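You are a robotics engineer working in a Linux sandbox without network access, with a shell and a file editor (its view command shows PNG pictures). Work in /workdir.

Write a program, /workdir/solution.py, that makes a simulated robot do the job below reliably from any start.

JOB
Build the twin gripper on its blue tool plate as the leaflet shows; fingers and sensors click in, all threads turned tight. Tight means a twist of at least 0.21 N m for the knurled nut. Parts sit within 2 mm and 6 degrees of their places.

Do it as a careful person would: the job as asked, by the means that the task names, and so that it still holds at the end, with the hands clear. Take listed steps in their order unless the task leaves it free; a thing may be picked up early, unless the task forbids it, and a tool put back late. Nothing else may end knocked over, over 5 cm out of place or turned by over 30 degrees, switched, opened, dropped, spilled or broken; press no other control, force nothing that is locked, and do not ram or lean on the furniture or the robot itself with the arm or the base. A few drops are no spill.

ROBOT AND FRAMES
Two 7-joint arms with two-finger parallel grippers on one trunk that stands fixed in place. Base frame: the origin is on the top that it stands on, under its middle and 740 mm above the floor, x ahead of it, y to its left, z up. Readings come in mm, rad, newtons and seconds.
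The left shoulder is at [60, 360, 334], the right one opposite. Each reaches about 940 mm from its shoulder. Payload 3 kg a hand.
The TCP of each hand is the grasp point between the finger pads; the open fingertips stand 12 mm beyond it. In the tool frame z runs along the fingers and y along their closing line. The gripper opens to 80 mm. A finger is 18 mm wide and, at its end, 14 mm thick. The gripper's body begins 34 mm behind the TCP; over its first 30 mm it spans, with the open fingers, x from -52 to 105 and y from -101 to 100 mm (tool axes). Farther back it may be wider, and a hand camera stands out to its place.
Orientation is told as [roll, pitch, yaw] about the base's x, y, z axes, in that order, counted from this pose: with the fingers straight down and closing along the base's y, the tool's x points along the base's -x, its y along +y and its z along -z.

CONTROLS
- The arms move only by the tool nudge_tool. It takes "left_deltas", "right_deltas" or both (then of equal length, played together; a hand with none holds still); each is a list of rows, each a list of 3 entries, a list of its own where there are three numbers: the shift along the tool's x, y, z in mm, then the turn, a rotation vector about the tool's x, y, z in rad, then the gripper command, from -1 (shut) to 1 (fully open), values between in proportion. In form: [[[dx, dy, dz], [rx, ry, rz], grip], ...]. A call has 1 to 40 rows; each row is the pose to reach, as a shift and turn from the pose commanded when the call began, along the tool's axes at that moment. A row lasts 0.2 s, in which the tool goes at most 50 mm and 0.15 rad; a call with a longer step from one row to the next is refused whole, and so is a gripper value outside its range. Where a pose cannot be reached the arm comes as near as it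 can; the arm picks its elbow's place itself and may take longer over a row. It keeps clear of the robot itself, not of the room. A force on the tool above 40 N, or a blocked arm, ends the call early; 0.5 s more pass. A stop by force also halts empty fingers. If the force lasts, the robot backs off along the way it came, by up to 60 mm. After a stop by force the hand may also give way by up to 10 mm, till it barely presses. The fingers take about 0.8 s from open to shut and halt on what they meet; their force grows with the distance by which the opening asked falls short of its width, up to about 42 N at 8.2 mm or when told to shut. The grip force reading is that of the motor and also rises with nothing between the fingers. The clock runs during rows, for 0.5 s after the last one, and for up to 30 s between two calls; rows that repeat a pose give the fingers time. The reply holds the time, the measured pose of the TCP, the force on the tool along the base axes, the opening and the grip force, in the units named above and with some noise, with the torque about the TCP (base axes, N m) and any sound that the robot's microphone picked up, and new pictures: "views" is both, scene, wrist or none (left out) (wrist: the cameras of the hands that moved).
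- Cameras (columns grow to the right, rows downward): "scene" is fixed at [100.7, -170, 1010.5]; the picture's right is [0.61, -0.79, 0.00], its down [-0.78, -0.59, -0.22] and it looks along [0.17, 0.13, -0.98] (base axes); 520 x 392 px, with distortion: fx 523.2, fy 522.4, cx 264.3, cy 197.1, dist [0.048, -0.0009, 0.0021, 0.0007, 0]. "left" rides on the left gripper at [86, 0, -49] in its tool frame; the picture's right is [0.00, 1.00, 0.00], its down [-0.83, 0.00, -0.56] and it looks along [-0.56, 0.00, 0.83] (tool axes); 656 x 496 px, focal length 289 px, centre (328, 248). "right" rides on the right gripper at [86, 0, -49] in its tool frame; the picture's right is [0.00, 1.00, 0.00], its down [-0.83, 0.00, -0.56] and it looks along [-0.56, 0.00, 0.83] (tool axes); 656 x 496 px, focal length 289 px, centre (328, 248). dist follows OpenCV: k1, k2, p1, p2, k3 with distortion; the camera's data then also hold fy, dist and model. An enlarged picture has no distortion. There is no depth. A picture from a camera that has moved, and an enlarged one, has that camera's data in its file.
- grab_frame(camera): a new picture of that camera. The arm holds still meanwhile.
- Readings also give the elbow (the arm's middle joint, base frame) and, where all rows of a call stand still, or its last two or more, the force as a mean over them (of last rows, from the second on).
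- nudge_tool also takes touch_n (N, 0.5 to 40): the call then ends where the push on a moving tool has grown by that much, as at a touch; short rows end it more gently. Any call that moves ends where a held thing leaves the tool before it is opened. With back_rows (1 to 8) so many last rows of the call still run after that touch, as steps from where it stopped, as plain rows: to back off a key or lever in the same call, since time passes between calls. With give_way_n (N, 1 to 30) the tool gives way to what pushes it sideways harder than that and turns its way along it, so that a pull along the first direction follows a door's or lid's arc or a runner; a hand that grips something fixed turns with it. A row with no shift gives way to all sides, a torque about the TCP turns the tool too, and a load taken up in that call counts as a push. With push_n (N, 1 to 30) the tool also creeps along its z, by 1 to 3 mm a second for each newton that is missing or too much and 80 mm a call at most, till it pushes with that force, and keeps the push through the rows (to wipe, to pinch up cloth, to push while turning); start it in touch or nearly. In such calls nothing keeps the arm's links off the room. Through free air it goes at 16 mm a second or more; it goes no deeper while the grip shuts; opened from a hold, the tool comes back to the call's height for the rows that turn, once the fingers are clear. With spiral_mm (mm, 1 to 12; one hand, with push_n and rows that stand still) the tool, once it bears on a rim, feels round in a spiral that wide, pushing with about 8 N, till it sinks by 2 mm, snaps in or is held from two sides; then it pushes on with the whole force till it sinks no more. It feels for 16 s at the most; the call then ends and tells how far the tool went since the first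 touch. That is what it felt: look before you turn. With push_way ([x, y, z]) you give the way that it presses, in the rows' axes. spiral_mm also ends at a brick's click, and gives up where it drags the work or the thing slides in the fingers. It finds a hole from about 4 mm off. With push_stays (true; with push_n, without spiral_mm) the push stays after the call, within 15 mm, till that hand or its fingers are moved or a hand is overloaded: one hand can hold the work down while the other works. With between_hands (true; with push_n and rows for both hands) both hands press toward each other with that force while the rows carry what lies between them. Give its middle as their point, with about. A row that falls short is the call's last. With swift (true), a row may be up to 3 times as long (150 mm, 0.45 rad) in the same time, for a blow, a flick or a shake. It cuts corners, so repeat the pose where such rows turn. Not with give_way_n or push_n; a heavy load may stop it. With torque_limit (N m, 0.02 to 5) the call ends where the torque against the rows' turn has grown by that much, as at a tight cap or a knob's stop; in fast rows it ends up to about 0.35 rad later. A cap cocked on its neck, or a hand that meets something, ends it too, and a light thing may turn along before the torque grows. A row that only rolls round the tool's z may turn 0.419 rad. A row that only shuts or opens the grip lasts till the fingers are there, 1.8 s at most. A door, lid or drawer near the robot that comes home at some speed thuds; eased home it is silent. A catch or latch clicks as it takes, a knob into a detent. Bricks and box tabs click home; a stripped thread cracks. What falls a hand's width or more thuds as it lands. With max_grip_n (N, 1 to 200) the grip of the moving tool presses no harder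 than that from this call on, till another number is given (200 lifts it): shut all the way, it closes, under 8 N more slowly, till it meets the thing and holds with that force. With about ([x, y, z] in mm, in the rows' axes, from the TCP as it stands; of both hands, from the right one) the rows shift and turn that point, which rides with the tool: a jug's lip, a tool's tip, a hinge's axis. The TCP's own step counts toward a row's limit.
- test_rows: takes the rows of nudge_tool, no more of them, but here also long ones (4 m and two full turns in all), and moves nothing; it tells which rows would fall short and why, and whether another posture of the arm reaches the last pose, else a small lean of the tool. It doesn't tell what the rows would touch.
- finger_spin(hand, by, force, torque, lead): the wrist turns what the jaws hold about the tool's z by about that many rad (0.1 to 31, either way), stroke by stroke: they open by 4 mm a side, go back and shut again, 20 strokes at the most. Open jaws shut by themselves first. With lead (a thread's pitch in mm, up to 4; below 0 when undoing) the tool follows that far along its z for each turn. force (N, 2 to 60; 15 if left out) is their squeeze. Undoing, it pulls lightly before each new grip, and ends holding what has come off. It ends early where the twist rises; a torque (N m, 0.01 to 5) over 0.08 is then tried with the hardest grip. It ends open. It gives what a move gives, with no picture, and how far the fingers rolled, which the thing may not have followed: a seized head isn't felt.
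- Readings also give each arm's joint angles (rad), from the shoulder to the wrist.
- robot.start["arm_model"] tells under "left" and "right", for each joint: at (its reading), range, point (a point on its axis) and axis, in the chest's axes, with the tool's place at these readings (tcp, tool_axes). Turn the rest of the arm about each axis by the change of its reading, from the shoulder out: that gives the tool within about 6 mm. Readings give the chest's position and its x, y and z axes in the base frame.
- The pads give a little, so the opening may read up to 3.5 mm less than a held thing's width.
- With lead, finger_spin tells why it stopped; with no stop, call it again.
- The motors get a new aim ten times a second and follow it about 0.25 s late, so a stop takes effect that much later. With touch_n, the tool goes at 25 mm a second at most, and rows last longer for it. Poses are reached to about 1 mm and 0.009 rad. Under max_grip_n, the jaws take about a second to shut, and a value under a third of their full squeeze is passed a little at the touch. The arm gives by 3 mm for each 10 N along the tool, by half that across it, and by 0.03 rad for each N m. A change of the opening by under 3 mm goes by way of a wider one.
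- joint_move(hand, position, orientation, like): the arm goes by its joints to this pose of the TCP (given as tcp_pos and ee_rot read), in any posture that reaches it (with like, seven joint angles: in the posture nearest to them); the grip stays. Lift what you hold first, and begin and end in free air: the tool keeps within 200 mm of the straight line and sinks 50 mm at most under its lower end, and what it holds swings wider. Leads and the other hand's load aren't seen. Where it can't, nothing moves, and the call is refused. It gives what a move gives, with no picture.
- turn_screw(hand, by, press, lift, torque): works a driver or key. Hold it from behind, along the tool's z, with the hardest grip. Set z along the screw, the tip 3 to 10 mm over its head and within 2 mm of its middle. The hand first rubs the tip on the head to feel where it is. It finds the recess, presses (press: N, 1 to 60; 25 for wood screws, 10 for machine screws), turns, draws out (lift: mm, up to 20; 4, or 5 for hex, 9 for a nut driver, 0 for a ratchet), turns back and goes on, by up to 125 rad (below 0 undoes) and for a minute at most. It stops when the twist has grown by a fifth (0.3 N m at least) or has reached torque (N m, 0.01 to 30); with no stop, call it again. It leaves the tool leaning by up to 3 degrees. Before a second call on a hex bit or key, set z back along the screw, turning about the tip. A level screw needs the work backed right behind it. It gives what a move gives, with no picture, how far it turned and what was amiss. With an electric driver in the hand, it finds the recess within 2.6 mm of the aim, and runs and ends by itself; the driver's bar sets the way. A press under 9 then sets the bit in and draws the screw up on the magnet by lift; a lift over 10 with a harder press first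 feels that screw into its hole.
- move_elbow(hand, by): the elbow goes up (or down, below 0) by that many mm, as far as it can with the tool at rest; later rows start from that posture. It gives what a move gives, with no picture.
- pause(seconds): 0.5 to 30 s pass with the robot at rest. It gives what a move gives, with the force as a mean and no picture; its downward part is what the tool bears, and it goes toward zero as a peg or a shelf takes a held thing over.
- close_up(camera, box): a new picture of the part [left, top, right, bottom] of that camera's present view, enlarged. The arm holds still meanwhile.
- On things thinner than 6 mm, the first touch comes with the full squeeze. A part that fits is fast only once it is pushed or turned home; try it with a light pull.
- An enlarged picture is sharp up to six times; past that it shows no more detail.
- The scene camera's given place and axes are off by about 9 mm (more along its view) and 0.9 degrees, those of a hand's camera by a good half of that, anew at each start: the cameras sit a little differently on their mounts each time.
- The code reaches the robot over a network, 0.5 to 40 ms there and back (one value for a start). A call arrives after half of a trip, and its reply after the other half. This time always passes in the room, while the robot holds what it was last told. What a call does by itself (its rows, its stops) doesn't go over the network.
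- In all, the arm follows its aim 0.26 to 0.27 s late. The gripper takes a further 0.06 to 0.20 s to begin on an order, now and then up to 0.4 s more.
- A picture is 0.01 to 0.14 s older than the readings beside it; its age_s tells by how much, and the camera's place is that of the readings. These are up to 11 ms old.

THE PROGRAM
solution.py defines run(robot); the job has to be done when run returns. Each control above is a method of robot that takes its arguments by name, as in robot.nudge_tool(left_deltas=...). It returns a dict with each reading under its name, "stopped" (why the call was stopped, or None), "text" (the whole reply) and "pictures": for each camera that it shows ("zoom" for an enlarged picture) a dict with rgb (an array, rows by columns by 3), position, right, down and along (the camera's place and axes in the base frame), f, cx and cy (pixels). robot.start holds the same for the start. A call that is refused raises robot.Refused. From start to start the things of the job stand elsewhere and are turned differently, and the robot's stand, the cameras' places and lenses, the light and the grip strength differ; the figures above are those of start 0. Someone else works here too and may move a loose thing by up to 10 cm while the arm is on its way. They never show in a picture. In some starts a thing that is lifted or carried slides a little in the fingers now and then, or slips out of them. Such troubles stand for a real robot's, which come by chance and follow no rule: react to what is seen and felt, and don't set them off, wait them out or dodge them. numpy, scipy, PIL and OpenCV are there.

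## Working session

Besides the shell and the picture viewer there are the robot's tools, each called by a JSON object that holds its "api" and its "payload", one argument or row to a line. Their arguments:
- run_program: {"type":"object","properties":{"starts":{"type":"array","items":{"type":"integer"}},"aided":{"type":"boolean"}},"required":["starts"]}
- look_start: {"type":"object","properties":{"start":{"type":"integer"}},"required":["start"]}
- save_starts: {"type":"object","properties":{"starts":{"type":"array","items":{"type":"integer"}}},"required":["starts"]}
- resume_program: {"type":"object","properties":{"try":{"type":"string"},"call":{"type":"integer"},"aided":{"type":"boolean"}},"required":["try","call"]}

Start 0 reads:
t: 0.0
left_tcp_pos: [479.9, 72.4, 236.8]
left_ee_rot: [0.0, 0.0, 0.002]
left_force: [0.0, -0.4, -0.1]
left_moment: [0.0, 0.01, 0.01]
left_grip_width: 80.0
left_grasp_force: 0.1
left_joint angles: [0.524, 0.012, 0.079, 2.321, -0.002, 0.81, 0.602]
left_elbow: [130.4, 313.7, 648.7]
right_tcp_pos: [478.6, -471.4, 303.9]
right_ee_rot: [0.0, 0.0, 0.0]
right_force: [0.7, 0.1, 0.1]
right_moment: [-0.03, 0.0, 0.03]
right_grip_width: 80.0
right_grasp_force: 0.2
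right_joint angles: [-0.279, -0.311, 0.017, 2.484, 0.007, 0.969, -0.267]
right_elbow: [44.5, -354.2, 659.3]
chest position: [0.0, 0.0, 333.9]
chest axes: [[1.0, 0.0004, 0.0], [-0.0004, 1.0, 0.0], [0.0, 0.0, 1.0]]
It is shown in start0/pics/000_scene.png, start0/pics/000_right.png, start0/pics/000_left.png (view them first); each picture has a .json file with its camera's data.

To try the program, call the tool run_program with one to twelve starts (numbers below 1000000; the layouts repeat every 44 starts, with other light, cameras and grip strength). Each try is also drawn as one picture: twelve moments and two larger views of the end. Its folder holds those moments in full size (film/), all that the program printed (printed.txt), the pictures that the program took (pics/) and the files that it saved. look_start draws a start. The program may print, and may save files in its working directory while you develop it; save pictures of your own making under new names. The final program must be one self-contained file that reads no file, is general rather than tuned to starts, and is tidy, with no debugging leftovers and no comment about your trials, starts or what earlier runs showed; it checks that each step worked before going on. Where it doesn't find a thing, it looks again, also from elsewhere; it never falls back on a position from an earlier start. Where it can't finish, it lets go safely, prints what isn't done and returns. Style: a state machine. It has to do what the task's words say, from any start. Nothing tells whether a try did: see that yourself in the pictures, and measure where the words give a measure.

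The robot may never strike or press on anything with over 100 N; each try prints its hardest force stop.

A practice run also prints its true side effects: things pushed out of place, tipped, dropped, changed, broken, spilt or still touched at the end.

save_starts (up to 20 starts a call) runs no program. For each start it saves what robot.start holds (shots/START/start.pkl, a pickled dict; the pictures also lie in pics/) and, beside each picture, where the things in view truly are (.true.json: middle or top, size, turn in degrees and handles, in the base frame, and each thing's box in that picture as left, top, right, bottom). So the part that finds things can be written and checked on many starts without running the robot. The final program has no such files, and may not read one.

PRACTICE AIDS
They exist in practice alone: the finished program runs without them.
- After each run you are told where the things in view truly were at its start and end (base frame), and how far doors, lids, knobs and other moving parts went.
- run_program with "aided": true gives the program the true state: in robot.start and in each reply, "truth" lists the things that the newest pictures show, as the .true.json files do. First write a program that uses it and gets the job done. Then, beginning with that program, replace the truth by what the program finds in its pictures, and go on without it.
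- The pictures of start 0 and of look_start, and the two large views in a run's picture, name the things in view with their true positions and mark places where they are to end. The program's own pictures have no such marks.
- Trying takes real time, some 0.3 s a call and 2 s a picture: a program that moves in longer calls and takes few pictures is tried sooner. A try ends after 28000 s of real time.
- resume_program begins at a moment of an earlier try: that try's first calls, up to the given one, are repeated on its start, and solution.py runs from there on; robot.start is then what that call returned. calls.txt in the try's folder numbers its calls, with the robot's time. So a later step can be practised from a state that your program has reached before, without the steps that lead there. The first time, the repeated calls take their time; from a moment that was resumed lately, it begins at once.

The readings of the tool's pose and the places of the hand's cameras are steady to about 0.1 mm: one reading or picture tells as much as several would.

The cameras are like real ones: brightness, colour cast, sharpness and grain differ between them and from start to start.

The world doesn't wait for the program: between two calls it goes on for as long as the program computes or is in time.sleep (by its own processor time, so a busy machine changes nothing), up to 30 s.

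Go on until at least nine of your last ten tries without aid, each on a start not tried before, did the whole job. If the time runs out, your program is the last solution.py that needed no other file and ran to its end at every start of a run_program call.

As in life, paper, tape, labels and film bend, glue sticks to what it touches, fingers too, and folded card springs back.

```bash
cd /workdir; ls -laR . | head -50; cat start0/pics/*.json; nproc; free -g; python3 -V; pip list 2>/dev/null
```

```text
.:
total 16
drwxr-xr-x  4 agent agent 4096 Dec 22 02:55 .
drwxr-xr-x 22 root  root  4096 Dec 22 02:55 ..
drwxr-xr-x  2 agent agent 4096 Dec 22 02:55 pics
drwxr-xr-x  3 agent agent 4096 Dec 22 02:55 start0

./pics:
total 8
drwxr-xr-x 2 agent agent 4096 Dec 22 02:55 .
drwxr-xr-x 4 agent agent 4096 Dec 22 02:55 ..

./start0:
total 12
drwxr-xr-x 3 agent agent 4096 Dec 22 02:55 .
drwxr-xr-x 4 agent agent 4096 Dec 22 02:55 ..
drwxr-xr-x 2 agent agent 4096 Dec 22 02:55 pics

./start0/pics:
total 1052
drwxr-xr-x 2 agent agent   4096 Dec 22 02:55 .
drwxr-xr-x 3 agent agent   4096 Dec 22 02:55 ..
-rw-r--r-- 1 agent agent    192 Jan  1  1970 000_left.json
-rw-r--r-- 1 agent agent 395466 Jan  1  1970 000_left.png
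-rw-r--r-- 1 agent agent    190 Jan  1  1970 000_right.json
-rw-r--r-- 1 agent agent 356225 Jan  1  1970 000_right.png
-rw-r--r-- 1 agent agent    274 Jan  1  1970 000_scene.json
-rw-r--r-- 1 agent agent 301686 Jan  1  1970 000_scene.png
{"position": [394.2, 72.3, 285.8], "right": [-0.0001, 1.0, 0.0005], "down": [0.8282, -0.0003, 0.5605], "along": [0.5605, 0.0004, -0.8282], "f": 288.9, "cx": 328.0, "cy": 248.0, "age_s": 0.042}{"position": [392.5, -470.8, 352.9], "right": [0.0, 1.0, 0.0004], "down": [0.8281, -0.0002, 0.5607], "along": [0.5607, 0.0004, -0.8281], "f": 288.9, "cx": 328.0, "cy": 248.0, "age_s": 0.048}{"position": [100.7, -170.0, 1010.5], "right": [0.6075, -0.7943, 0.0], "down": [-0.7755, -0.5931, -0.2161], "along": [0.1717, 0.1313, -0.9764], "f": 523.2, "cx": 264.3, "cy": 197.1, "fy": 522.4, "dist": [0.048, -0.0009, 0.0021, 0.0007, 0], "model": "radial", "age_s": 0.023}2
               total        used        free      shared  buff/cache   available
Mem:               3           0           3           0           0           3
Swap:              0           0           0
Python 3.13.15
```

View /workdir/start0/pics/000_scene.png

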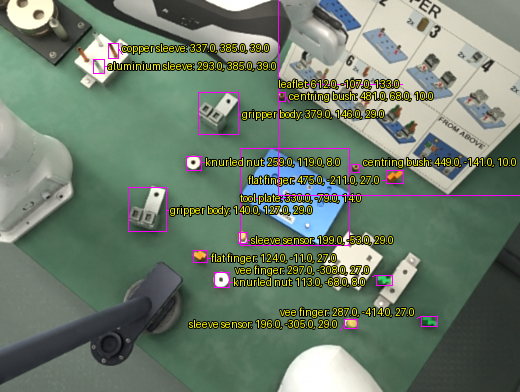

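View /workdir/start0/pics/000_right.png

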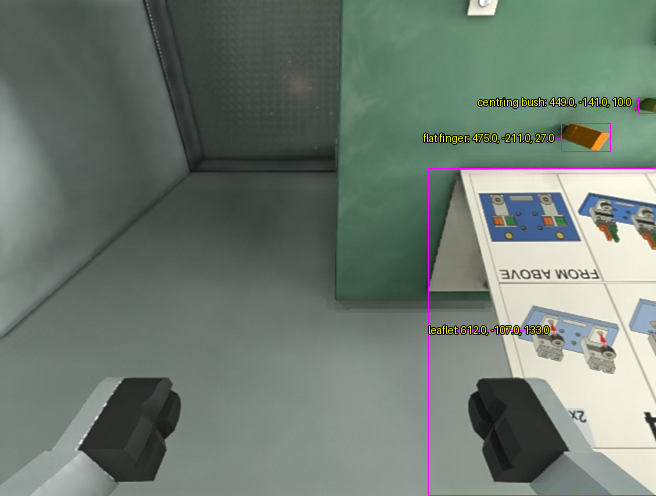

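View /workdir/start0/pics/000_left.png

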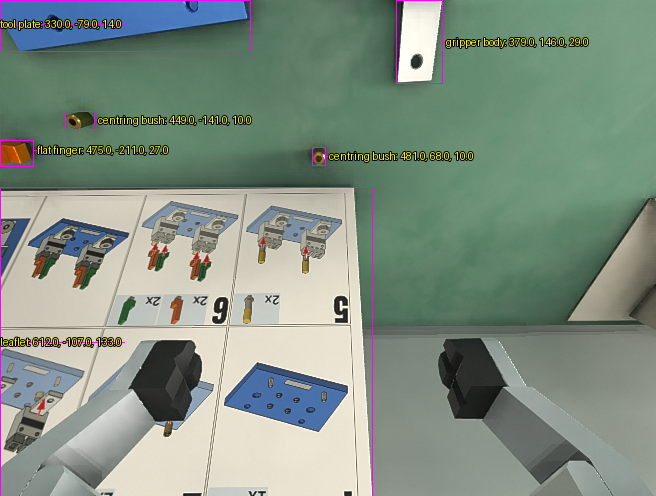

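{"api": "save_starts", "payload": {
  "starts": [0,1,2,3,4,5,6,7,8,9,10,11]
}}

```text
shots/0: start.pkl, pics/000_scene.true.json, pics/000_right.true.json, pics/000_left.true.json
shots/1: start.pkl, pics/000_scene.true.json, pics/000_right.true.json, pics/000_left.true.json
shots/2: start.pkl, pics/000_scene.true.json, pics/000_right.true.json, pics/000_left.true.json
shots/3: start.pkl, pics/000_scene.true.json, pics/000_right.true.json, pics/000_left.true.json
shots/4: start.pkl, pics/000_scene.true.json, pics/000_right.true.json, pics/000_left.true.json
shots/5: start.pkl, pics/000_scene.true.json, pics/000_right.true.json, pics/000_left.true.json
shots/6: start.pkl, pics/000_scene.true.json, pics/000_right.true.json, pics/000_left.true.json
shots/7: start.pkl, pics/000_scene.true.json, pics/000_right.true.json, pics/000_left.true.json
shots/8: start.pkl, pics/000_scene.true.json, pics/000_right.true.json, pics/000_left.true.json
shots/9: start.pkl, pics/000_scene.true.json, pics/000_right.true.json, pics/000_left.true.json
shots/10: start.pkl, pics/000_scene.true.json, pics/000_right.true.json, pics/000_left.true.json
shots/11: start.pkl, pics/000_scene.true.json, pics/000_right.true.json, pics/000_left.true.json
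```

{"api": "look_start", "payload": {
  "start": 1
}}

```text
t: 0.0
left_tcp_pos: [612.3, -17.5, 284.7]
left_ee_rot: [0.0, 0.0, 0.0]
left_force: [-0.8, -0.3, -0.2]
left_moment: [0.02, -0.01, 0.01]
left_grip_width: 80.1
left_grasp_force: 0.1
left_joint angles: [0.525, 0.408, 0.087, 1.632, -0.038, 1.103, 0.623]
left_elbow: [231.0, 254.2, 588.5]
right_tcp_pos: [452.5, -496.5, 319.7]
right_ee_rot: [0.0, 0.0, 0.0]
right_force: [0.0, 0.4, 0.8]
right_moment: [-0.01, 0.01, -0.01]
right_grip_width: 80.2
right_grasp_force: 0.2
right_joint angles: [-0.344, -0.387, 0.009, 2.51, 0.003, 1.019, -0.339]
right_elbow: [22.5, -345.2, 656.7]
chest position: [0.1, 0.2, 334.1]
chest axes: [[1.0, 0.0004, 0.0], [-0.0004, 1.0, 0.0], [0.0, 0.0, 1.0]]
pictures: runs/002_start1/pics/000_scene.png, runs/002_start1/pics/000_right.png, runs/002_start1/pics/000_left.png
```

```bash
cd /workdir; ls -R shots/0 runs; cat shots/0/pics/000_scene.true.json; python3 -c "
import pickle
d=pickle.load(open('shots/0/start.pkl','rb'))
for k,v in d.items():
    if k=='pictures':
        for c,p in v.items(): print(c,{a:(b if a!='rgb' else b.shape) for a,b in p.items()})
    else: print(k,v)
"; python3 -c "import cv2,scipy,numpy,PIL;print(cv2.__version__,scipy.__version__,numpy.__version__,PIL.__version__)"; python3 -c "import matplotlib"; python3 -c "import torch"; python3 -c "import sklearn"; which gcc cc g++
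```

```text
runs:
002_start1

runs/002_start1:
pics

runs/002_start1/pics:
000_left.json
000_left.png
000_right.json
000_right.png
000_scene.json
000_scene.png

shots/0:
pics
start.pkl

shots/0/pics:
000_left.json
000_left.png
000_left.true.json
000_right.json
000_right.png
000_right.true.json
000_scene.json
000_scene.png
000_scene.true.json
{"time_s": 0.0, "things": [{"name": "tool plate", "centre": [330.0, -79.0, 14.0], "size": [180.0, 120.0, 27.0], "yaw": -84.0, "tilt": 0, "foot_top_z": [0.0, 27.0], "box": [240, 148, 349, 245]}, {"name": "centring bush", "centre": [449.0, -141.0, 10.0], "size": [12.0, 12.0, 19.0], "yaw": -103.0, "tilt": 0, "foot_top_z": [0.0, 19.0], "box": [351, 164, 359, 172]}, {"name": "gripper body", "centre": [140.0, 127.0, 29.0], "size": [46.0, 82.0, 58.0], "yaw": 112.0, "tilt": 0, "foot_top_z": [0.0, 58.0], "box": [128, 187, 166, 231]}, {"name": "centring bush", "centre": [481.0, 68.0, 10.0], "size": [12.0, 12.0, 19.0], "yaw": -164.0, "tilt": 0, "foot_top_z": [0.0, 19.0], "box": [278, 92, 285, 101]}, {"name": "gripper body", "centre": [379.0, 146.0, 29.0], "size": [46.0, 82.0, 58.0], "yaw": 93.0, "tilt": 0, "foot_top_z": [0.0, 58.0], "box": [198, 92, 238, 134]}, {"name": "knurled nut", "centre": [113.0, -68.0, 8.0], "size": [28.0, 28.0, 16.0], "yaw": -145.0, "tilt": 0, "foot_top_z": [0.0, 16.0], "box": [214, 272, 229, 287]}, {"name": "vee finger", "centre": [297.0, -308.0, 27.0], "size": [16.0, 16.0, 53.0], "yaw": -135.0, "tilt": 0, "foot_top_z": [0.0, 53.0], "box": [376, 275, 392, 285]}, {"name": "flat finger", "centre": [475.0, -211.0, 27.0], "size": [16.0, 16.0, 53.0], "yaw": 79.0, "tilt": 0, "foot_top_z": [0.0, 53.0], "box": [386, 170, 403, 183]}, {"name": "sleeve sensor", "centre": [199.0, -53.0, 29.0], "size": [17.0, 17.0, 58.0], "yaw": 160.0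, "tilt": 0, "foot_top_z": [0.0, 58.0], "box": [238, 232, 247, 243]}, {"name": "knurled nut", "centre": [259.0, 119.0, 8.0], "size": [28.0, 28.0, 16.0], "yaw": -48.0, "tilt": 0, "foot_top_z": [0.0, 16.0], "box": [186, 156, 201, 170]}, {"name": "vee finger", "centre": [287.0, -414.0, 27.0], "size": [16.0, 16.0, 53.0], "yaw": -153.0, "tilt": 0, "foot_top_z": [0.0, 53.0], "box": [421, 316, 437, 326]}, {"name": "flat finger", "centre": [124.0, -11.0, 27.0], "size": [16.0, 16.0, 53.0], "yaw": 6.0, "tilt": 0, "foot_top_z": [0.0, 53.0], "box": [193, 250, 207, 262]}, {"name": "sleeve sensor", "centre": [196.0, -305.0, 29.0], "size": [17.0, 17.0, 58.0], "yaw": 109.0, "tilt": 0, "foot_top_z": [0.0, 58.0], "box": [344, 319, 357, 328]}, {"name": "leaflet", "centre": [612.0, -107.0, 133.0], "size": [420.0, 193.0, 265.0], "yaw": -90.0, "tilt": 0, "foot_top_z": [0.0, 265.0], "box": [278, -4, 532, 195]}, {"name": "copper sleeve", "centre": [337.0, 385.0, 39.0], "size": [8.0, 8.0, 65.0], "yaw": 90.0, "tilt": 0, "foot_top_z": [6.0, 71.0], "box": [108, 43, 118, 58]}, {"name": "aluminium sleeve", "centre": [293.0, 385.0, 39.0], "size": [8.0, 8.0, 65.0], "yaw": 90.0, "tilt": 0, "foot_top_z": [6.0, 71.0], "box": [93, 59, 104, 73]}]}stopped None
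text t: 0.0
left_tcp_pos: [479.9, 72.4, 236.8]
left_ee_rot: [0.0, 0.0, 0.002]
left_force: [0.0, -0.4, -0.1]
left_moment: [0.0, 0.01, 0.01]
left_grip_width: 80.0
left_grasp_force: 0.1
left_joint angles: [0.524, 0.012, 0.079, 2.321, -0.002, 0.81, 0.602]
left_elbow: [130.4, 313.7, 648.7]
right_tcp_pos: [478.6, -471.4, 303.9]
right_ee_rot: [0.0, 0.0, 0.0]
right_force: [0.7, 0.1, 0.1]
right_moment: [-0.03, 0.0, 0.03]
right_grip_width: 80.0
right_grasp_force: 0.2
right_joint angles: [-0.279, -0.311, 0.017, 2.484, 0.007, 0.969, -0.267]
right_elbow: [44.5, -354.2, 659.3]
chest position: [0.0, 0.0, 333.9]
chest axes: [[1.0, 0.0004, 0.0], [-0.0004, 1.0, 0.0], [0.0, 0.0, 1.0]]
t 0.0
left_tcp_pos [479.9, 72.4, 236.8]
left_ee_rot [0.0, 0.0, 0.002]
left_force [0.0, -0.4, -0.1]
left_moment [0.0, 0.01, 0.01]
left_grip_width 80.0
left_grasp_force 0.1
left_joint angles [0.524, 0.012, 0.079, 2.321, -0.002, 0.81, 0.602]
left_elbow [130.4, 313.7, 648.7]
right_tcp_pos [478.6, -471.4, 303.9]
right_ee_rot [0.0, 0.0, 0.0]
right_force [0.7, 0.1, 0.1]
right_moment [-0.03, 0.0, 0.03]
right_grip_width 80.0
right_grasp_force 0.2
right_joint angles [-0.279, -0.311, 0.017, 2.484, 0.007, 0.969, -0.267]
right_elbow [44.5, -354.2, 659.3]
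chest position [0.0, 0.0, 333.9]
chest axes [[1.0, 0.0004, 0.0], [-0.0004, 1.0, 0.0], [0.0, 0.0, 1.0]]
scene {'position': array([ 100.7, -170. , 1010.5]), 'right': array([ 0.6075, -0.7943,  0.    ]), 'down': array([-0.7755, -0.5931, -0.2161]), 'along': array([ 0.1717,  0.1313, -0.9764]), 'f': 523.2, 'cx': 264.3, 'cy': 197.1, 'fy': 522.4, 'dist': array([ 0.048 , -0.0009,  0.0021,  0.0007,  0.    ]), 'model': 'radial', 'age_s': 0.023, 'rgb': (392, 520, 3)}
right {'position': array([ 392.5, -470.8,  352.9]), 'right': array([0.e+00, 1.e+00, 4.e-04]), 'down': array([ 8.281e-01, -2.000e-04,  5.607e-01]), 'along': array([ 5.607e-01,  4.000e-04, -8.281e-01]), 'f': 288.9, 'cx': 328.0, 'cy': 248.0, 'age_s': 0.048, 'rgb': (496, 656, 3)}
left {'position': array([394.2,  72.3, 285.8]), 'right': array([-1.e-04,  1.e+00,  5.e-04]), 'down': array([ 8.282e-01, -3.000e-04,  5.605e-01]), 'along': array([ 5.605e-01,  4.000e-04, -8.282e-01]), 'f': 288.9, 'cx': 328.0, 'cy': 248.0, 'age_s': 0.042, 'rgb': (496, 656, 3)}
arm_model {'left': {'at': [0.52308, 0.01152, 0.07819, 2.32042, -0.00122, 0.80966, 0.60266], 'range': [[-2.86234, 2.86234], [-1.72788, 1.72788], [-2.86234, 2.86234], [0.10472, 3.03687], [-2.86234, 2.86234], [-0.57596, 3.12414], [-3.64774, 2.07694]], 'point': [[60.0, 360.0, 0.0], [60.0, 360.0, 0.0], [63.2, 358.2, 316.0], [131.2, 311.5, 315.1], [407.3, 121.9, 109.9], [407.3, 121.9, 109.9], [479.8, 72.1, 2.9]], 'axis': [[0.0, 0.0, -1.0], [0.4995, 0.8663, 0.0], [-0.01, 0.0058, -0.9999], [0.5657, 0.8246, -0.0009], [-0.5967, 0.4101, 0.6898], [0.5664, 0.8241, 0.0], [0.0, 0.0, 1.0]], 'slides': [False, False, False, False, False, False, False], 'tcp': [479.8, 72.1, -97.1], 'tool_axes': [[-1.0, -0.0005, 0.0], [-0.0005, 1.0, 0.0], [0.0, 0.0, -1.0]]}, 'right': {'at': [-0.2789, -0.31137, 0.01763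, 2.48343, 0.00663, 0.96936, -0.26616], 'range': [[-2.86234, 2.86234], [-1.72788, 1.72788], [-2.86234, 2.86234], [0.10472, 3.03687], [-2.86234, 2.86234], [-0.57596, 3.12414], [-3.64774, 2.07694]], 'point': [[60.0, -360.0, 0.0], [60.0, -360.0, 0.0], [-33.1, -333.4, 300.8], [42.8, -353.6, 326.1], [393.5, -448.5, 176.9], [393.5, -448.5, 176.9], [478.4, -471.6, 69.9]], 'axis': [[0.0, 0.0, 1.0], [0.2753, 0.9614, 0.0], [-0.2945, 0.0843, 0.9519], [0.259, 0.9659, -0.0054], [0.7956, -0.2165, -0.5658], [0.2626, 0.9649, 0.0], [0.0, 0.0, -1.0]], 'slides': [False, False, False, False, False, False, False], 'tcp': [478.4, -471.6, -30.1], 'tool_axes': [[-1.0, -0.0004, 0.0], [-0.0004, 1.0, 0.0], [0.0, 0.0, -1.0]]}}
4.12.0 1.16.1 2.3.5 12.3.0Traceback (most recent call last):
  File "<string>", line 1, in <module>
    import matplotlib
ModuleNotFoundError: No module named 'matplotlib'
Traceback (most recent call last):
  File "<string>", line 1, in <module>
    import torch
ModuleNotFoundError: No module named 'torch'
Traceback (most recent call last):
  File "<string>", line 1, in <module>
    import sklearn
ModuleNotFoundError: No module named 'sklearn'
which: no gcc in (/usr/local/sbin:/usr/local/bin:/usr/sbin:/usr/bin:/sbin:/bin)
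which: no cc in (/usr/local/sbin:/usr/local/bin:/usr/sbin:/usr/bin:/sbin:/bin)
which: no g++ in (/usr/local/sbin:/usr/local/bin:/usr/sbin:/usr/bin:/sbin:/bin)
```

View /workdir/runs/002_start1/pics/000_scene.png

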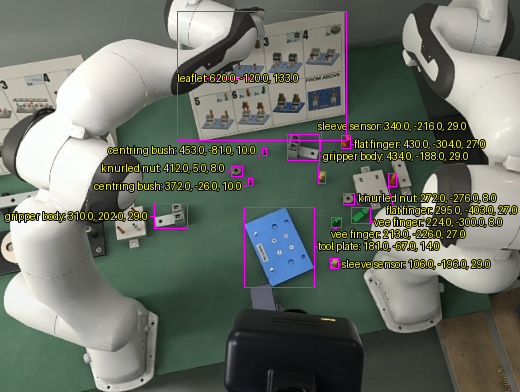

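```bash
cd /workdir; mkdir -p tmp; python3 -c "
import pickle,cv2,numpy as np
ims=[]
for s in range(12):
    d=pickle.load(open(f'shots/{s}/start.pkl','rb'))
    p=d['scene']; print(s,p['rgb'].shape,p['position'],p['along'],p['f'],p.get('dist'),d['left']['f'],d['left']['rgb'].shape,d['left'].get('dist'),d['left_tcp_pos'],d['right_tcp_pos'])
    ims.append(cv2.resize(p['rgb'][:,:,::-1],(650,490),interpolation=cv2.INTER_CUBIC))
for k in range(2):
    cv2.imwrite(f'tmp/m{k}.png',np.vstack([np.hstack(ims[k*6+i*3:k*6+i*3+3]) for i in range(2)]))
"
```

```text
Traceback (most recent call last):
  File "<string>", line 6, in <module>
    p=d['scene']; print(s,p['rgb'].shape,p['position'],p['along'],p['f'],p.get('dist'),d['left']['f'],d['left']['rgb'].shape,d['left'].get('dist'),d['left_tcp_pos'],d['right_tcp_pos'])
      ~^^^^^^^^^
KeyError: 'scene'
```

View /workdir/tmp/m0.png

```text
The path /workdir/tmp/m0.png does not exist. Please provide a valid path.
```

View /workdir/tmp/m1.png

```text
The path /workdir/tmp/m1.png does not exist. Please provide a valid path.
```

```bash
cd /workdir; mkdir -p tmp; python3 -c "
import pickle,cv2,numpy as np
ims=[]
for s in range(12):
    d=pickle.load(open(f'shots/{s}/start.pkl','rb'));P=d['pictures']
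    p=P['scene']; print(s,p['rgb'].shape,p['position'],p['along'],p['f'],p.get('dist'),P['left']['f'],P['left']['rgb'].shape,P['left'].get('dist'),d['left_tcp_pos'],d['right_tcp_pos'],d['chest position'])
    ims.append(cv2.resize(p['rgb'][:,:,::-1],(650,490),interpolation=cv2.INTER_CUBIC))
for k in range(2):
    cv2.imwrite(f'tmp/m{k}.png',np.vstack([np.hstack(ims[k*6+i*3:k*6+i*3+3]) for i in range(2)]))
"
```

```text
0 (392, 520, 3) [ 100.7 -170.  1010.5] [ 0.1717  0.1313 -0.9764] 523.2 [ 0.048  -0.0009  0.0021  0.0007  0.    ] 288.9 (496, 656, 3) None [479.9, 72.4, 236.8] [478.6, -471.4, 303.9] [0.0, 0.0, 333.9]
1 (392, 520, 3) [-135.1    1.6 1326.6] [ 0.3325 -0.0624 -0.941 ] 523.2 [ 0.048  -0.0009  0.0021  0.0007  0.    ] 288.9 (496, 656, 3) None [612.3, -17.5, 284.7] [452.5, -496.5, 319.7] [0.1, 0.2, 334.1]
2 (392, 520, 3) [-103.3  -21.   875.2] [ 0.3384 -0.1255 -0.9326] 198.0 [ 0.048  -0.0009  0.0021  0.0007  0.    ] 288.9 (496, 656, 3) None [661.2, 195.2, 295.6] [509.1, -232.6, 299.4] [0.0, 0.1, 334.1]
3 (392, 520, 3) [  71.2 -118.  1014.6] [ 0.208  -0.0413 -0.9773] 414.8 [ 0.048  -0.0009  0.0021  0.0007  0.    ] 288.9 (496, 656, 3) None [633.2, -77.6, 241.3] [393.6, -535.4, 244.3] [0.1, -0.1, 333.9]
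4 (392, 520, 3) [  27.2 -118.8  957.6] [ 0.3066 -0.1126 -0.9452] 423.0 [ 0.048  -0.0009  0.0021  0.0007  0.    ] 288.9 (496, 656, 3) None [553.6, -82.9, 289.9] [352.4, -484.4, 275.8] [0.0, -0.1, 334.0]
5 (392, 520, 3) [ 82.5 -67.1 961.9] [ 0.2223 -0.0025 -0.975 ] 483.8 [ 0.048  -0.0009  0.0021  0.0007  0.    ] 288.9 (496, 656, 3) None [557.1, 110.0, 279.5] [455.3, -333.1, 261.6] [0.1, 0.0, 334.0]
6 (392, 520, 3) [  55.4 -197.9 1040.3] [ 0.1682  0.0617 -0.9838] 500.4 [ 0.048  -0.0009  0.0021  0.0007  0.    ] 288.9 (496, 656, 3) None [483.9, -33.4, 331.6] [510.4, -436.8, 254.6] [0.0, 0.1, 334.0]
7 (392, 520, 3) [   5.6   10.3 1000.2] [ 0.2397 -0.0373 -0.9701] 396.8 [ 0.048  -0.0009  0.0021  0.0007  0.    ] 288.9 (496, 656, 3) None [569.8, 94.4, 309.5] [442.8, -355.5, 341.4] [0.1, -0.1, 333.8]
8 (392, 520, 3) [ -58.9 -176.8 1020. ] [ 0.4211  0.1526 -0.8941] 515.5 [ 0.048  -0.0009  0.0021  0.0007  0.    ] 288.9 (496, 656, 3) None [533.3, 21.4, 292.8] [424.8, -520.3, 291.8] [-0.1, -0.2, 334.1]
9 (392, 520, 3) [ 67.3 604.8 661.7] [ 0.3666 -0.6912 -0.6228] 523.2 [ 0.048  -0.0009  0.0021  0.0007  0.    ] 288.9 (496, 656, 3) None [493.2, 197.7, 327.9] [503.4, -196.8, 258.5] [-0.0, -0.0, 334.1]
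10 (392, 520, 3) [ -82.1 -165.7 1008.4] [ 0.3903  0.1025 -0.915 ] 460.8 [ 0.048  -0.0009  0.0021  0.0007  0.    ] 288.9 (496, 656, 3) None [542.6, 48.6, 280.7] [484.9, -472.3, 315.3] [-0.1, -0.1, 334.0]
11 (392, 520, 3) [ -69.8 -155.   999.2] [ 0.3607  0.0498 -0.9314] 480.1 [ 0.048  -0.0009  0.0021  0.0007  0.    ] 288.9 (496, 656, 3) None [477.1, 87.7, 241.3] [492.9, -456.3, 256.2] [-0.0, 0.0, 334.1]
```

View /workdir/tmp/m0.png

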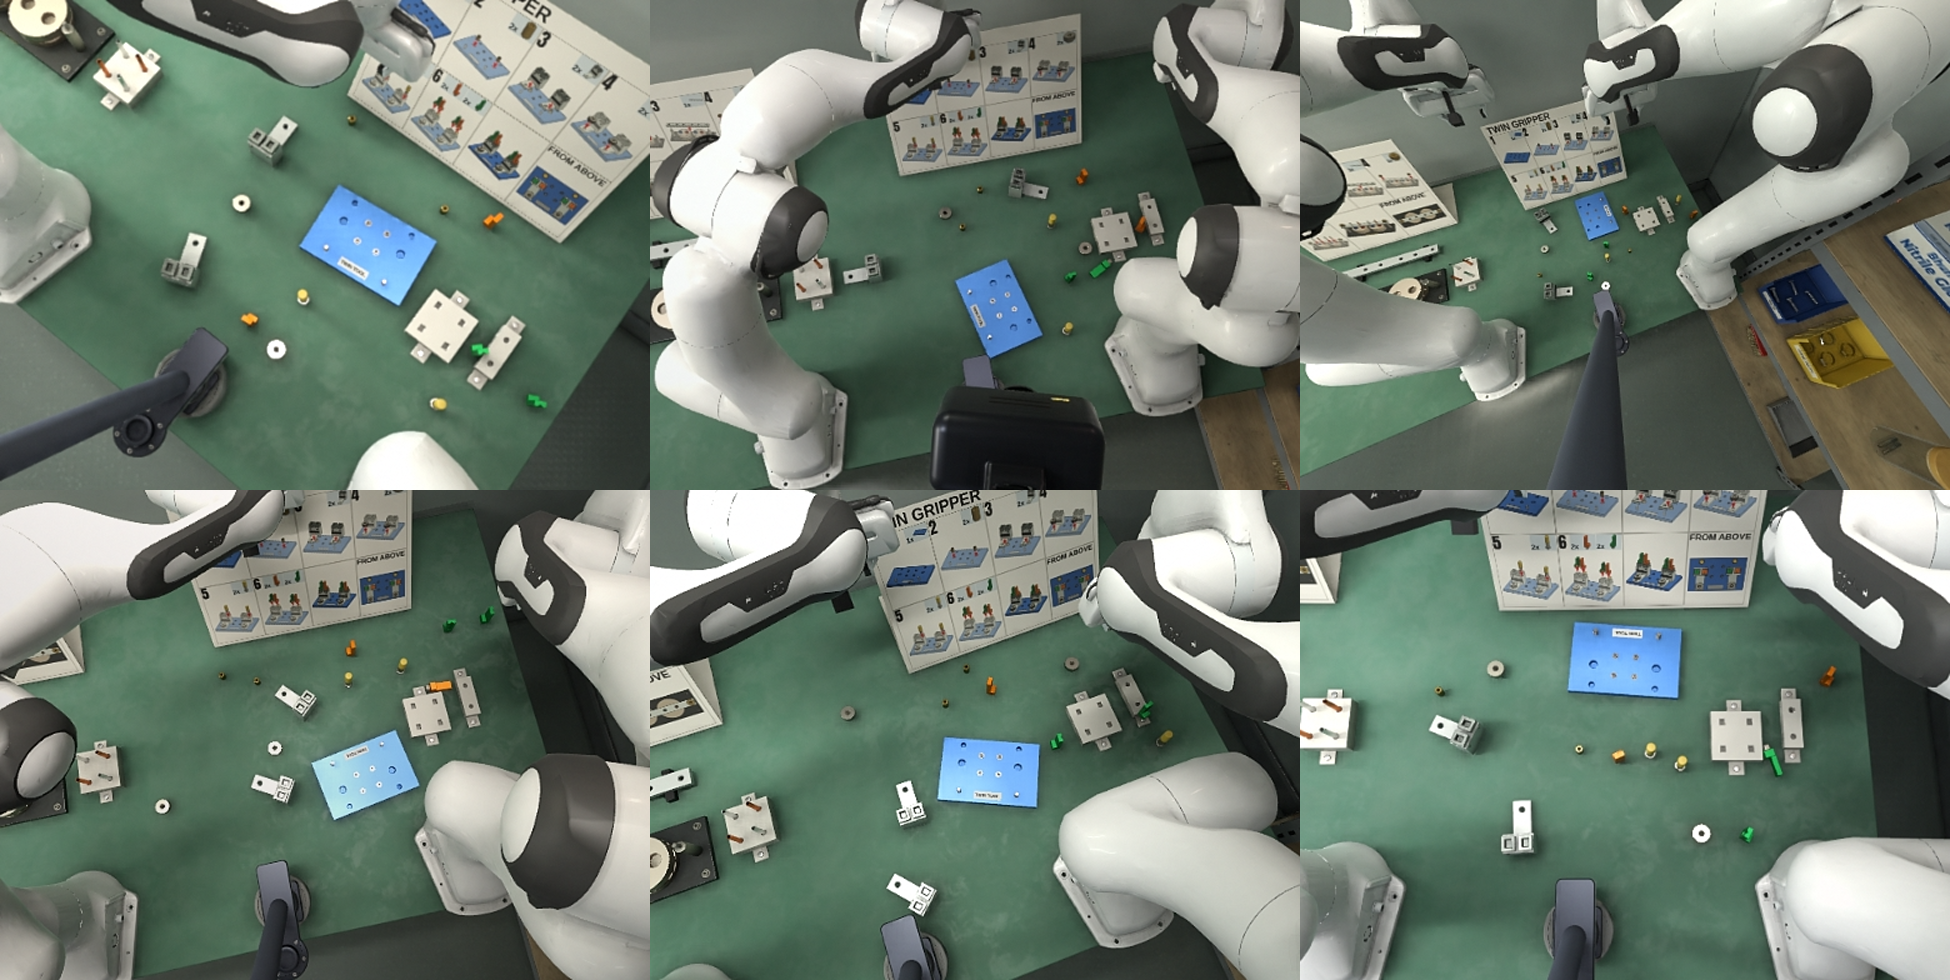

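View /workdir/tmp/m1.png

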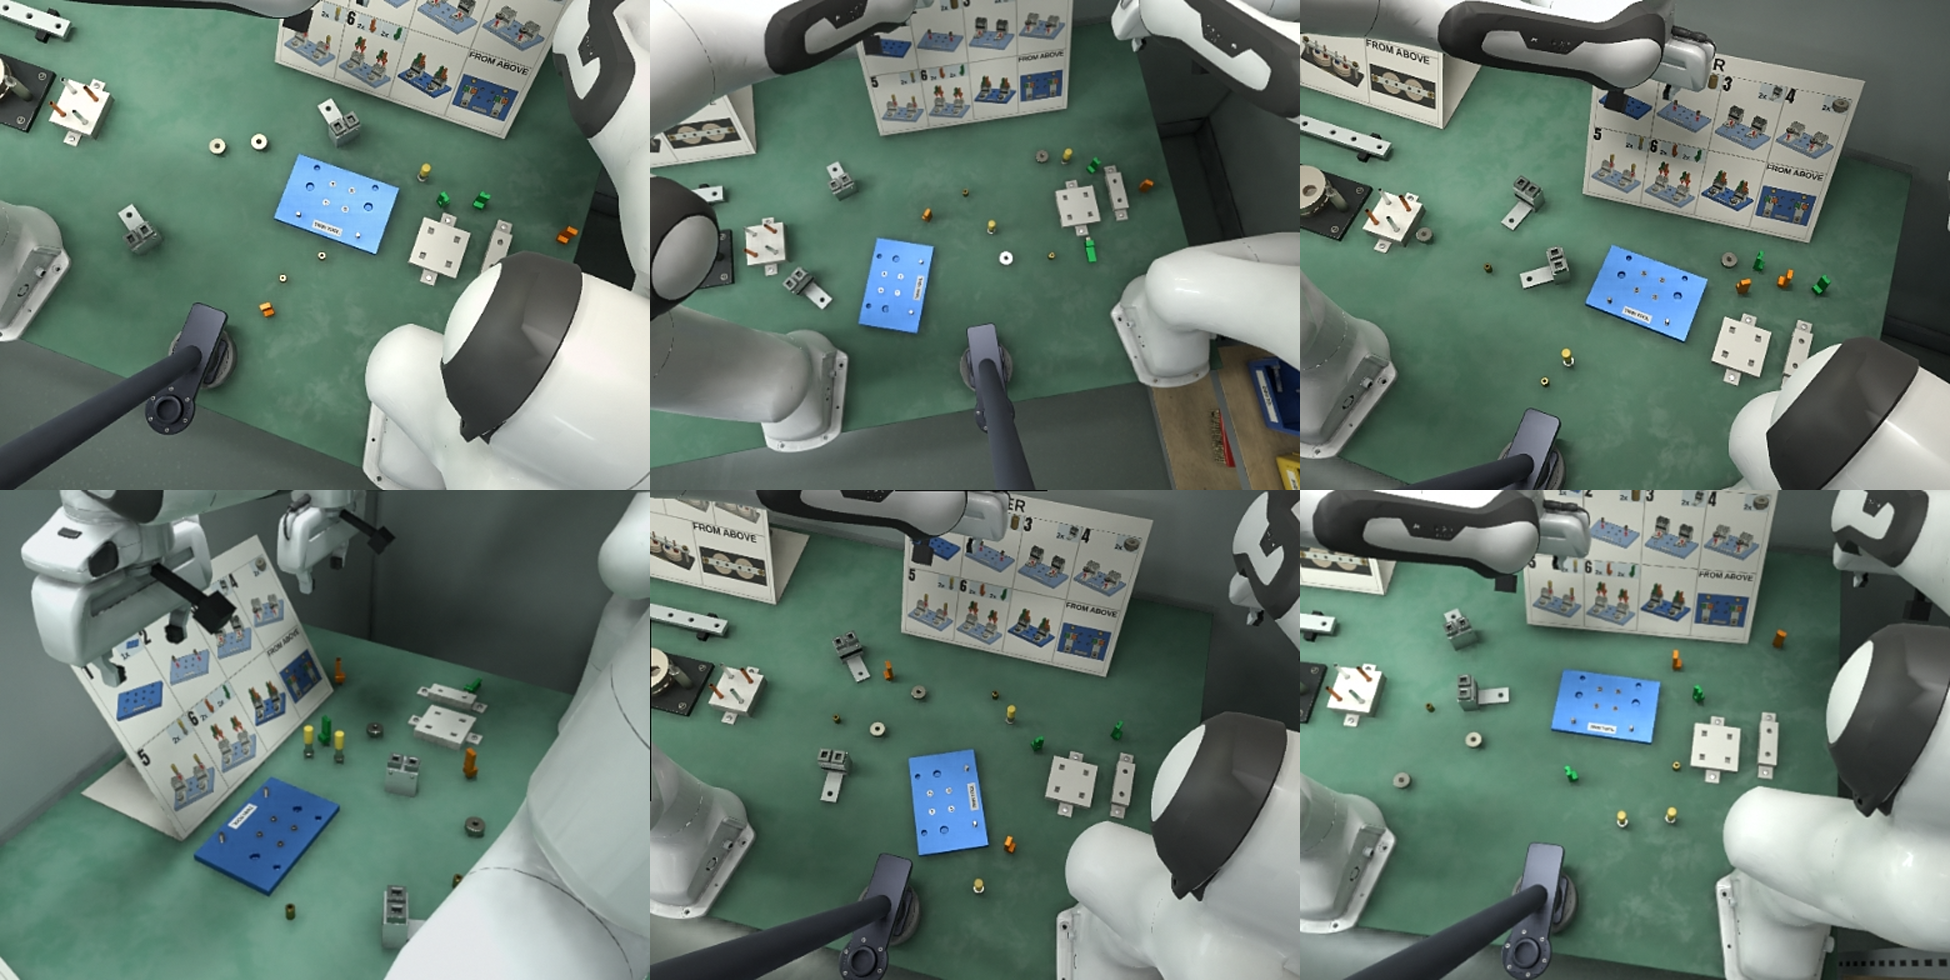

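{"api": "save_starts", "payload": {
  "starts": [12,13,14,15,16,17,18,19,20,21,22,23,24,25,26,27]
}}

```text
shots/12: start.pkl, pics/000_scene.true.json, pics/000_right.true.json, pics/000_left.true.json
shots/13: start.pkl, pics/000_scene.true.json, pics/000_right.true.json, pics/000_left.true.json
shots/14: start.pkl, pics/000_scene.true.json, pics/000_right.true.json, pics/000_left.true.json
shots/15: start.pkl, pics/000_scene.true.json, pics/000_right.true.json, pics/000_left.true.json
shots/16: start.pkl, pics/000_scene.true.json, pics/000_right.true.json, pics/000_left.true.json
shots/17: start.pkl, pics/000_scene.true.json, pics/000_right.true.json, pics/000_left.true.json
shots/18: start.pkl, pics/000_scene.true.json, pics/000_right.true.json, pics/000_left.true.json
shots/19: start.pkl, pics/000_scene.true.json, pics/000_right.true.json, pics/000_left.true.json
shots/20: start.pkl, pics/000_scene.true.json, pics/000_right.true.json, pics/000_left.true.json
shots/21: start.pkl, pics/000_scene.true.json, pics/000_right.true.json, pics/000_left.true.json
shots/22: start.pkl, pics/000_scene.true.json, pics/000_right.true.json, pics/000_left.true.json
shots/23: start.pkl, pics/000_scene.true.json, pics/000_right.true.json, pics/000_left.true.json
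shots/24: start.pkl, pics/000_scene.true.json, pics/000_right.true.json, pics/000_left.true.json
shots/25: start.pkl, pics/000_scene.true.json, pics/000_right.true.json, pics/000_left.true.json
shots/26: start.pkl, pics/000_scene.true.json, pics/000_right.true.json, pics/000_left.true.json
shots/27: start.pkl, pics/000_scene.true.json, pics/000_right.true.json, pics/000_left.true.json
```

{"api": "save_starts", "payload": {
  "starts": [28,29,30,31,32,33,34,35,36,37,38,39,40,41,42,43,44,45]
}}

```text
shots/28: start.pkl, pics/000_scene.true.json, pics/000_right.true.json, pics/000_left.true.json
shots/29: start.pkl, pics/000_scene.true.json, pics/000_right.true.json, pics/000_left.true.json
shots/30: start.pkl, pics/000_scene.true.json, pics/000_right.true.json, pics/000_left.true.json
shots/31: start.pkl, pics/000_scene.true.json, pics/000_right.true.json, pics/000_left.true.json
shots/32: start.pkl, pics/000_scene.true.json, pics/000_right.true.json, pics/000_left.true.json
shots/33: start.pkl, pics/000_scene.true.json, pics/000_right.true.json, pics/000_left.true.json
shots/34: start.pkl, pics/000_scene.true.json, pics/000_right.true.json, pics/000_left.true.json
shots/35: start.pkl, pics/000_scene.true.json, pics/000_right.true.json, pics/000_left.true.json
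shots/36: start.pkl, pics/000_scene.true.json, pics/000_right.true.json, pics/000_left.true.json
shots/37: start.pkl, pics/000_scene.true.json, pics/000_right.true.json, pics/000_left.true.json
shots/38: start.pkl, pics/000_scene.true.json, pics/000_right.true.json, pics/000_left.true.json
shots/39: start.pkl, pics/000_scene.true.json, pics/000_right.true.json, pics/000_left.true.json
shots/40: start.pkl, pics/000_scene.true.json, pics/000_right.true.json, pics/000_left.true.json
shots/41: start.pkl, pics/000_scene.true.json, pics/000_right.true.json, pics/000_left.true.json
shots/42: start.pkl, pics/000_scene.true.json, pics/000_right.true.json, pics/000_left.true.json
shots/43: start.pkl, pics/000_scene.true.json, pics/000_right.true.json, pics/000_left.true.json
shots/44: start.pkl, pics/000_scene.true.json, pics/000_right.true.json, pics/000_left.true.json
shots/45: start.pkl, pics/000_scene.true.json, pics/000_right.true.json, pics/000_left.true.json
```

```bash
cd /workdir; cat > tmp/lay.py <<'E'
import json,glob
def things(s):
    T={}
    for c in ['scene','left','right']:
        for t in json.load(open(f'/workdir/shots/{s}/pics/000_{c}.true.json'))['things']:
            T[(t['name'],tuple(t['centre']))]=t
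    return list(T.values())
if __name__=='__main__':
  import collections
  R=collections.defaultdict(list)
  for s in range(46):
    T=things(s)
    cnt=collections.Counter(t['name'] for t in T)
    p=[t for t in T if t['name']=='tool plate']
    l=[t for t in T if t['name']=='leaflet']
    odd=[(t['name'],t['centre'],t['size'],t['yaw'],t['tilt']) for t in T if t['tilt']!=0 or (t['foot_top_z'][0]!=0 and 'sleeve'!=t['name'][-6:])]
    print(s,[(q['centre'][:2],q['yaw']) for q in p],[(q['centre'][:2],q['yaw']) for q in l],sum(v for k,v in cnt.items() if k in('centring bush','gripper body','knurled nut','vee finger','flat finger','sleeve sensor')),odd)
    for t in T: R[t['name']].append(t['centre'])
  import numpy as np
  for k,v in R.items(): print(k,len(v),np.min(v,0),np.max(v,0))
E
python3 tmp/lay.py
```

```text
0 [([330.0, -79.0], -84.0)] [([612.0, -107.0], -90.0)] 12 []
1 [([181.0, -67.0], -167.0)] [([620.0, -120.0], -90.0)] 12 [('vee finger', [224.0, -300.0, 8.0], [16.0, 16.0, 53.0], -69.0, 90)]
2 [([381.0, -72.0], 2.0)] [([596.0, -32.0], -89.0)] 10 []
3 [([202.0, -199.0], 100.0)] [([624.0, -160.0], -90.0)] 12 [('flat finger', [349.0, -384.0, 8.0], [16.0, 16.0, 53.0], 3.0, 90)]
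4 [([265.0, -222.0], -115.0)] [([612.0, -349.0], -88.0)] 11 [('vee finger', [270.0, -535.0, 34.0], [16.0, 16.0, 53.0], 13.0, 0)]
5 [([425.0, -67.0], 86.0)] [([614.0, -64.0], -89.0)] 12 [('vee finger', [255.0, -299.0, 8.0], [16.0, 16.0, 53.0], -73.0, 90)]
6 [([309.0, -110.0], -90.0)] [([611.0, -130.0], -90.0)] 11 []
7 [([190.0, 154.0], -18.0)] [([624.0, -60.0], -90.0)] 12 [('vee finger', [200.0, -253.0, 8.0], [16.0, 16.0, 53.0], -93.0, 90)]
8 [([336.0, -67.0], -92.0)] [([599.0, -90.0], -84.0)] 11 []
9 [([426.0, 97.0], 88.0)] [([612.0, -47.0], -92.0)] 12 [('vee finger', [295.0, -382.0, 8.0], [16.0, 16.0, 53.0], 173.0, 90)]
10 [([206.0, -38.0], 23.0)] [([624.0, -60.0], -90.0)] 12 []
11 [([350.0, -43.0], -91.0)] [([603.0, -74.0], -88.0)] 12 []
12 [([347.0, -25.0], 103.0)] [([598.0, 40.0], -94.0)] 12 [('sleeve sensor', [342.0, -243.0, 36.0], [17.0, 17.0, 58.0], 26.0, 4)]
13 [([138.0, -182.0], -148.0)] [([617.0, -167.0], -90.0)] 12 []
14 [([353.0, -53.0], -133.0)] [([618.0, -80.0], -90.0)] 12 [('vee finger', [373.0, -196.0, 8.0], [16.0, 16.0, 53.0], 110.0, 90)]
15 [([309.0, 22.0], 178.0)] [([611.0, -43.0], -92.0)] 12 []
16 [([302.0, -119.0], 167.0)] [([607.0, -28.0], -93.0)] 12 [('sleeve sensor', [219.0, -328.0, 8.0], [17.0, 17.0, 58.0], 101.0, 92)]
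17 [([369.0, -63.0], 9.0)] [([611.0, 9.0], -90.0)] 12 []
18 [([324.0, -43.0], -86.0)] [([613.0, -50.0], -91.0)] 11 []
19 [([363.0, -502.0], 87.0)] [([624.0, 230.0], -90.0)] 12 []
20 [([291.0, -106.0], -96.0)] [([594.0, -145.0], -87.0)] 11 []
21 [([252.0, -93.0], -90.0)] [([574.0, -110.0], -90.0)] 12 [('sleeve sensor', [143.0, -222.0, 8.0], [17.0, 17.0, 58.0], -33.0, 92), ('vee finger', [187.0, -233.0, 8.0], [16.0, 16.0, 53.0], 155.0, 90)]
22 [([313.0, 81.0], 85.0)] [([608.0, -91.0], -91.0)] 10 []
23 [([305.0, -113.0], 82.0)] [([605.0, -140.0], -88.0)] 12 []
24 [([301.0, -46.0], -85.0)] [([624.0, -60.0], -90.0)] 12 [('flat finger', [289.0, -381.0, 8.0], [16.0, 16.0, 53.0], -6.0, 90)]
25 [([361.0, -40.0], 180.0)] [([603.0, -139.0], -87.0)] 12 []
26 [([383.0, -84.0], -154.0)] [([611.0, -69.0], -88.0)] 11 [('sleeve sensor', [239.0, -291.0, 8.0], [17.0, 17.0, 58.0], -178.0, 92)]
27 [([192.0, -75.0], -1.0)] [([601.0, -12.0], -94.0)] 12 []
28 [([325.0, -92.0], -84.0)] [([590.0, -86.0], -89.0)] 12 []
29 [([253.0, -4.0], -175.0)] [([624.0, -60.0], -90.0)] 12 []
30 [([211.0, -41.0], 123.0)] [([574.0, -60.0], -90.0)] 12 [('sleeve sensor', [156.0, -265.0, 8.0], [17.0, 17.0, 58.0], 135.0, 92), ('flat finger', [184.0, -361.0, 8.0], [16.0, 16.0, 53.0], 88.0, 90)]
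31 [([240.0, -38.0], 9.0)] [([624.0, -60.0], -90.0)] 12 []
32 [([254.0, -137.0], 167.0)] [([589.0, -52.0], -91.0)] 12 []
33 [([340.0, -99.0], 154.0)] [([616.0, -62.0], -88.0)] 12 []
34 [([190.0, -54.0], -154.0)] [([613.0, -41.0], -89.0)] 12 []
35 [([385.0, -86.0], -173.0)] [([622.0, -150.0], -90.0)] 11 []
36 [([369.0, -74.0], -178.0)] [([573.0, -57.0], -90.0)] 12 []
37 [([402.0, -64.0], 93.0)] [([613.0, -202.0], -89.0)] 11 []
38 [([239.0, -34.0], 14.0)] [([574.0, -60.0], -90.0)] 12 [('vee finger', [77.0, -201.0, 8.0], [16.0, 16.0, 53.0], -172.0, 90)]
39 [([210.0, -48.0], -74.0)] [([619.0, -15.0], -89.0)] 12 []
40 [([313.0, -234.0], -74.0)] [([624.0, -260.0], -90.0)] 12 []
41 [([198.0, -157.0], 93.0)] [([619.0, -166.0], -89.0)] 12 [('flat finger', [258.0, -423.0, 31.0], [16.0, 16.0, 53.0], 57.0, 0)]
42 [([327.0, 9.0], -110.0)] [([611.0, -76.0], -92.0)] 11 [('vee finger', [223.0, -291.0, 8.0], [16.0, 16.0, 53.0], 121.0, 90)]
43 [([195.0, -215.0], 5.0)] [([624.0, -260.0], -90.0)] 12 []
44 [([330.0, -79.0], -84.0)] [([612.0, -107.0], -90.0)] 12 []
45 [([181.0, -67.0], -167.0)] [([620.0, -120.0], -90.0)] 12 [('vee finger', [224.0, -300.0, 8.0], [16.0, 16.0, 53.0], -69.0, 90)]
tool plate 46 [ 138. -502.   14.] [426. 154.  14.]
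centring bush 86 [ 132. -368.   10.] [539. 283.  10.]
gripper body 91 [ 103. -284.   29.] [486. 324.  29.]
knurled nut 92 [  94. -451.    8.] [466. 341.   8.]
vee finger 91 [  77. -680.    8.] [536. 110.  34.]
flat finger 90 [  71. -612.    8.] [518. 140.  31.]
sleeve sensor 89 [  73. -629.    8.] [517.  14.  36.]
leaflet 46 [ 573. -349.  133.] [624. 230. 133.]
copper sleeve 19 [287. -15.  39.] [337. 425.  39.]
aluminium sleeve 11 [293.  25.  39.] [337. 425.  39.]
```

```bash
cd /workdir; cat > tmp/base.py <<'E'
import numpy as np, cv2, pickle
from scipy.spatial.transform import Rotation as Rot
R0=np.diag([-1.,1.,-1.])
def rot(rpy): return Rot.from_euler('xyz',rpy).as_matrix()@R0
def rpy(R): return Rot.from_matrix(R@R0).as_euler('xyz')
def down(yaw,pitch=0,roll=0): return rot([roll,pitch,yaw])
class Arm:
    def __init__(s,robot,side):
        s.robot=robot; s.side=side; s.r=robot.start; s.g=1.0
        s.sync()
    def sync(s):
        s.p=np.array(s.r[s.side+'_tcp_pos'],float); s.R=rot(s.r[s.side+'_ee_rot'])
    def mp(s): return np.array(s.r[s.side+'_tcp_pos'],float)
    def mR(s): return rot(s.r[s.side+'_ee_rot'])
    def go(s,p=None,R=None,g=None,step=45,hold=0,ang=0.14,**kw):
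        p=s.p if p is None else np.array(p,float); R=s.R if R is None else R
        if g is not None: s.g=g
        d=s.R.T@(p-s.p); rv=Rot.from_matrix(s.R.T@R).as_rotvec()
        n=int(max(1,np.ceil(np.linalg.norm(d)/step),np.ceil(np.linalg.norm(rv)/ang)))
        rows=[[(d*i/n).tolist(),(rv*i/n).tolist(),s.g] for i in range(1,n+1)]
        rows+= [rows[-1]]*hold
        s.r=s.robot.nudge_tool(**{s.side+'_deltas':rows},**kw)
        s.p=p; s.R=R
        if s.r['stopped']: print('STOP',s.r['stopped']); s.sync()
        return s.r
def save(name,pic):
    pickle.dump(pic,open(name+'.pkl','wb'))
E
cat tmp/base.py > solution.py; cat >> solution.py <<'E'
def run(robot):
    L=Arm(robot,'left'); A=Arm(robot,'right')
    L.go([380,330,330],down(0))
    r=robot.grab_frame(camera='scene'); print(r['text']); print(r.keys())
    A.go([380,-107,330],down(0))
    r=A.go([410,-107,300],down(0,-0.45),views='wrist'); print(r['text'])
    for box in ([0,0,656,496],[100,60,330,250],[328,60,560,250],[100,200,330,400],[328,200,560,400]):
        r=robot.close_up(camera='right',box=box); print(r['text'][-300:], {k:v for k,v in r['pictures']['zoom'].items() if k!='rgb'}, r['pictures']['zoom']['rgb'].shape)
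E
```

```text
(no output)
```

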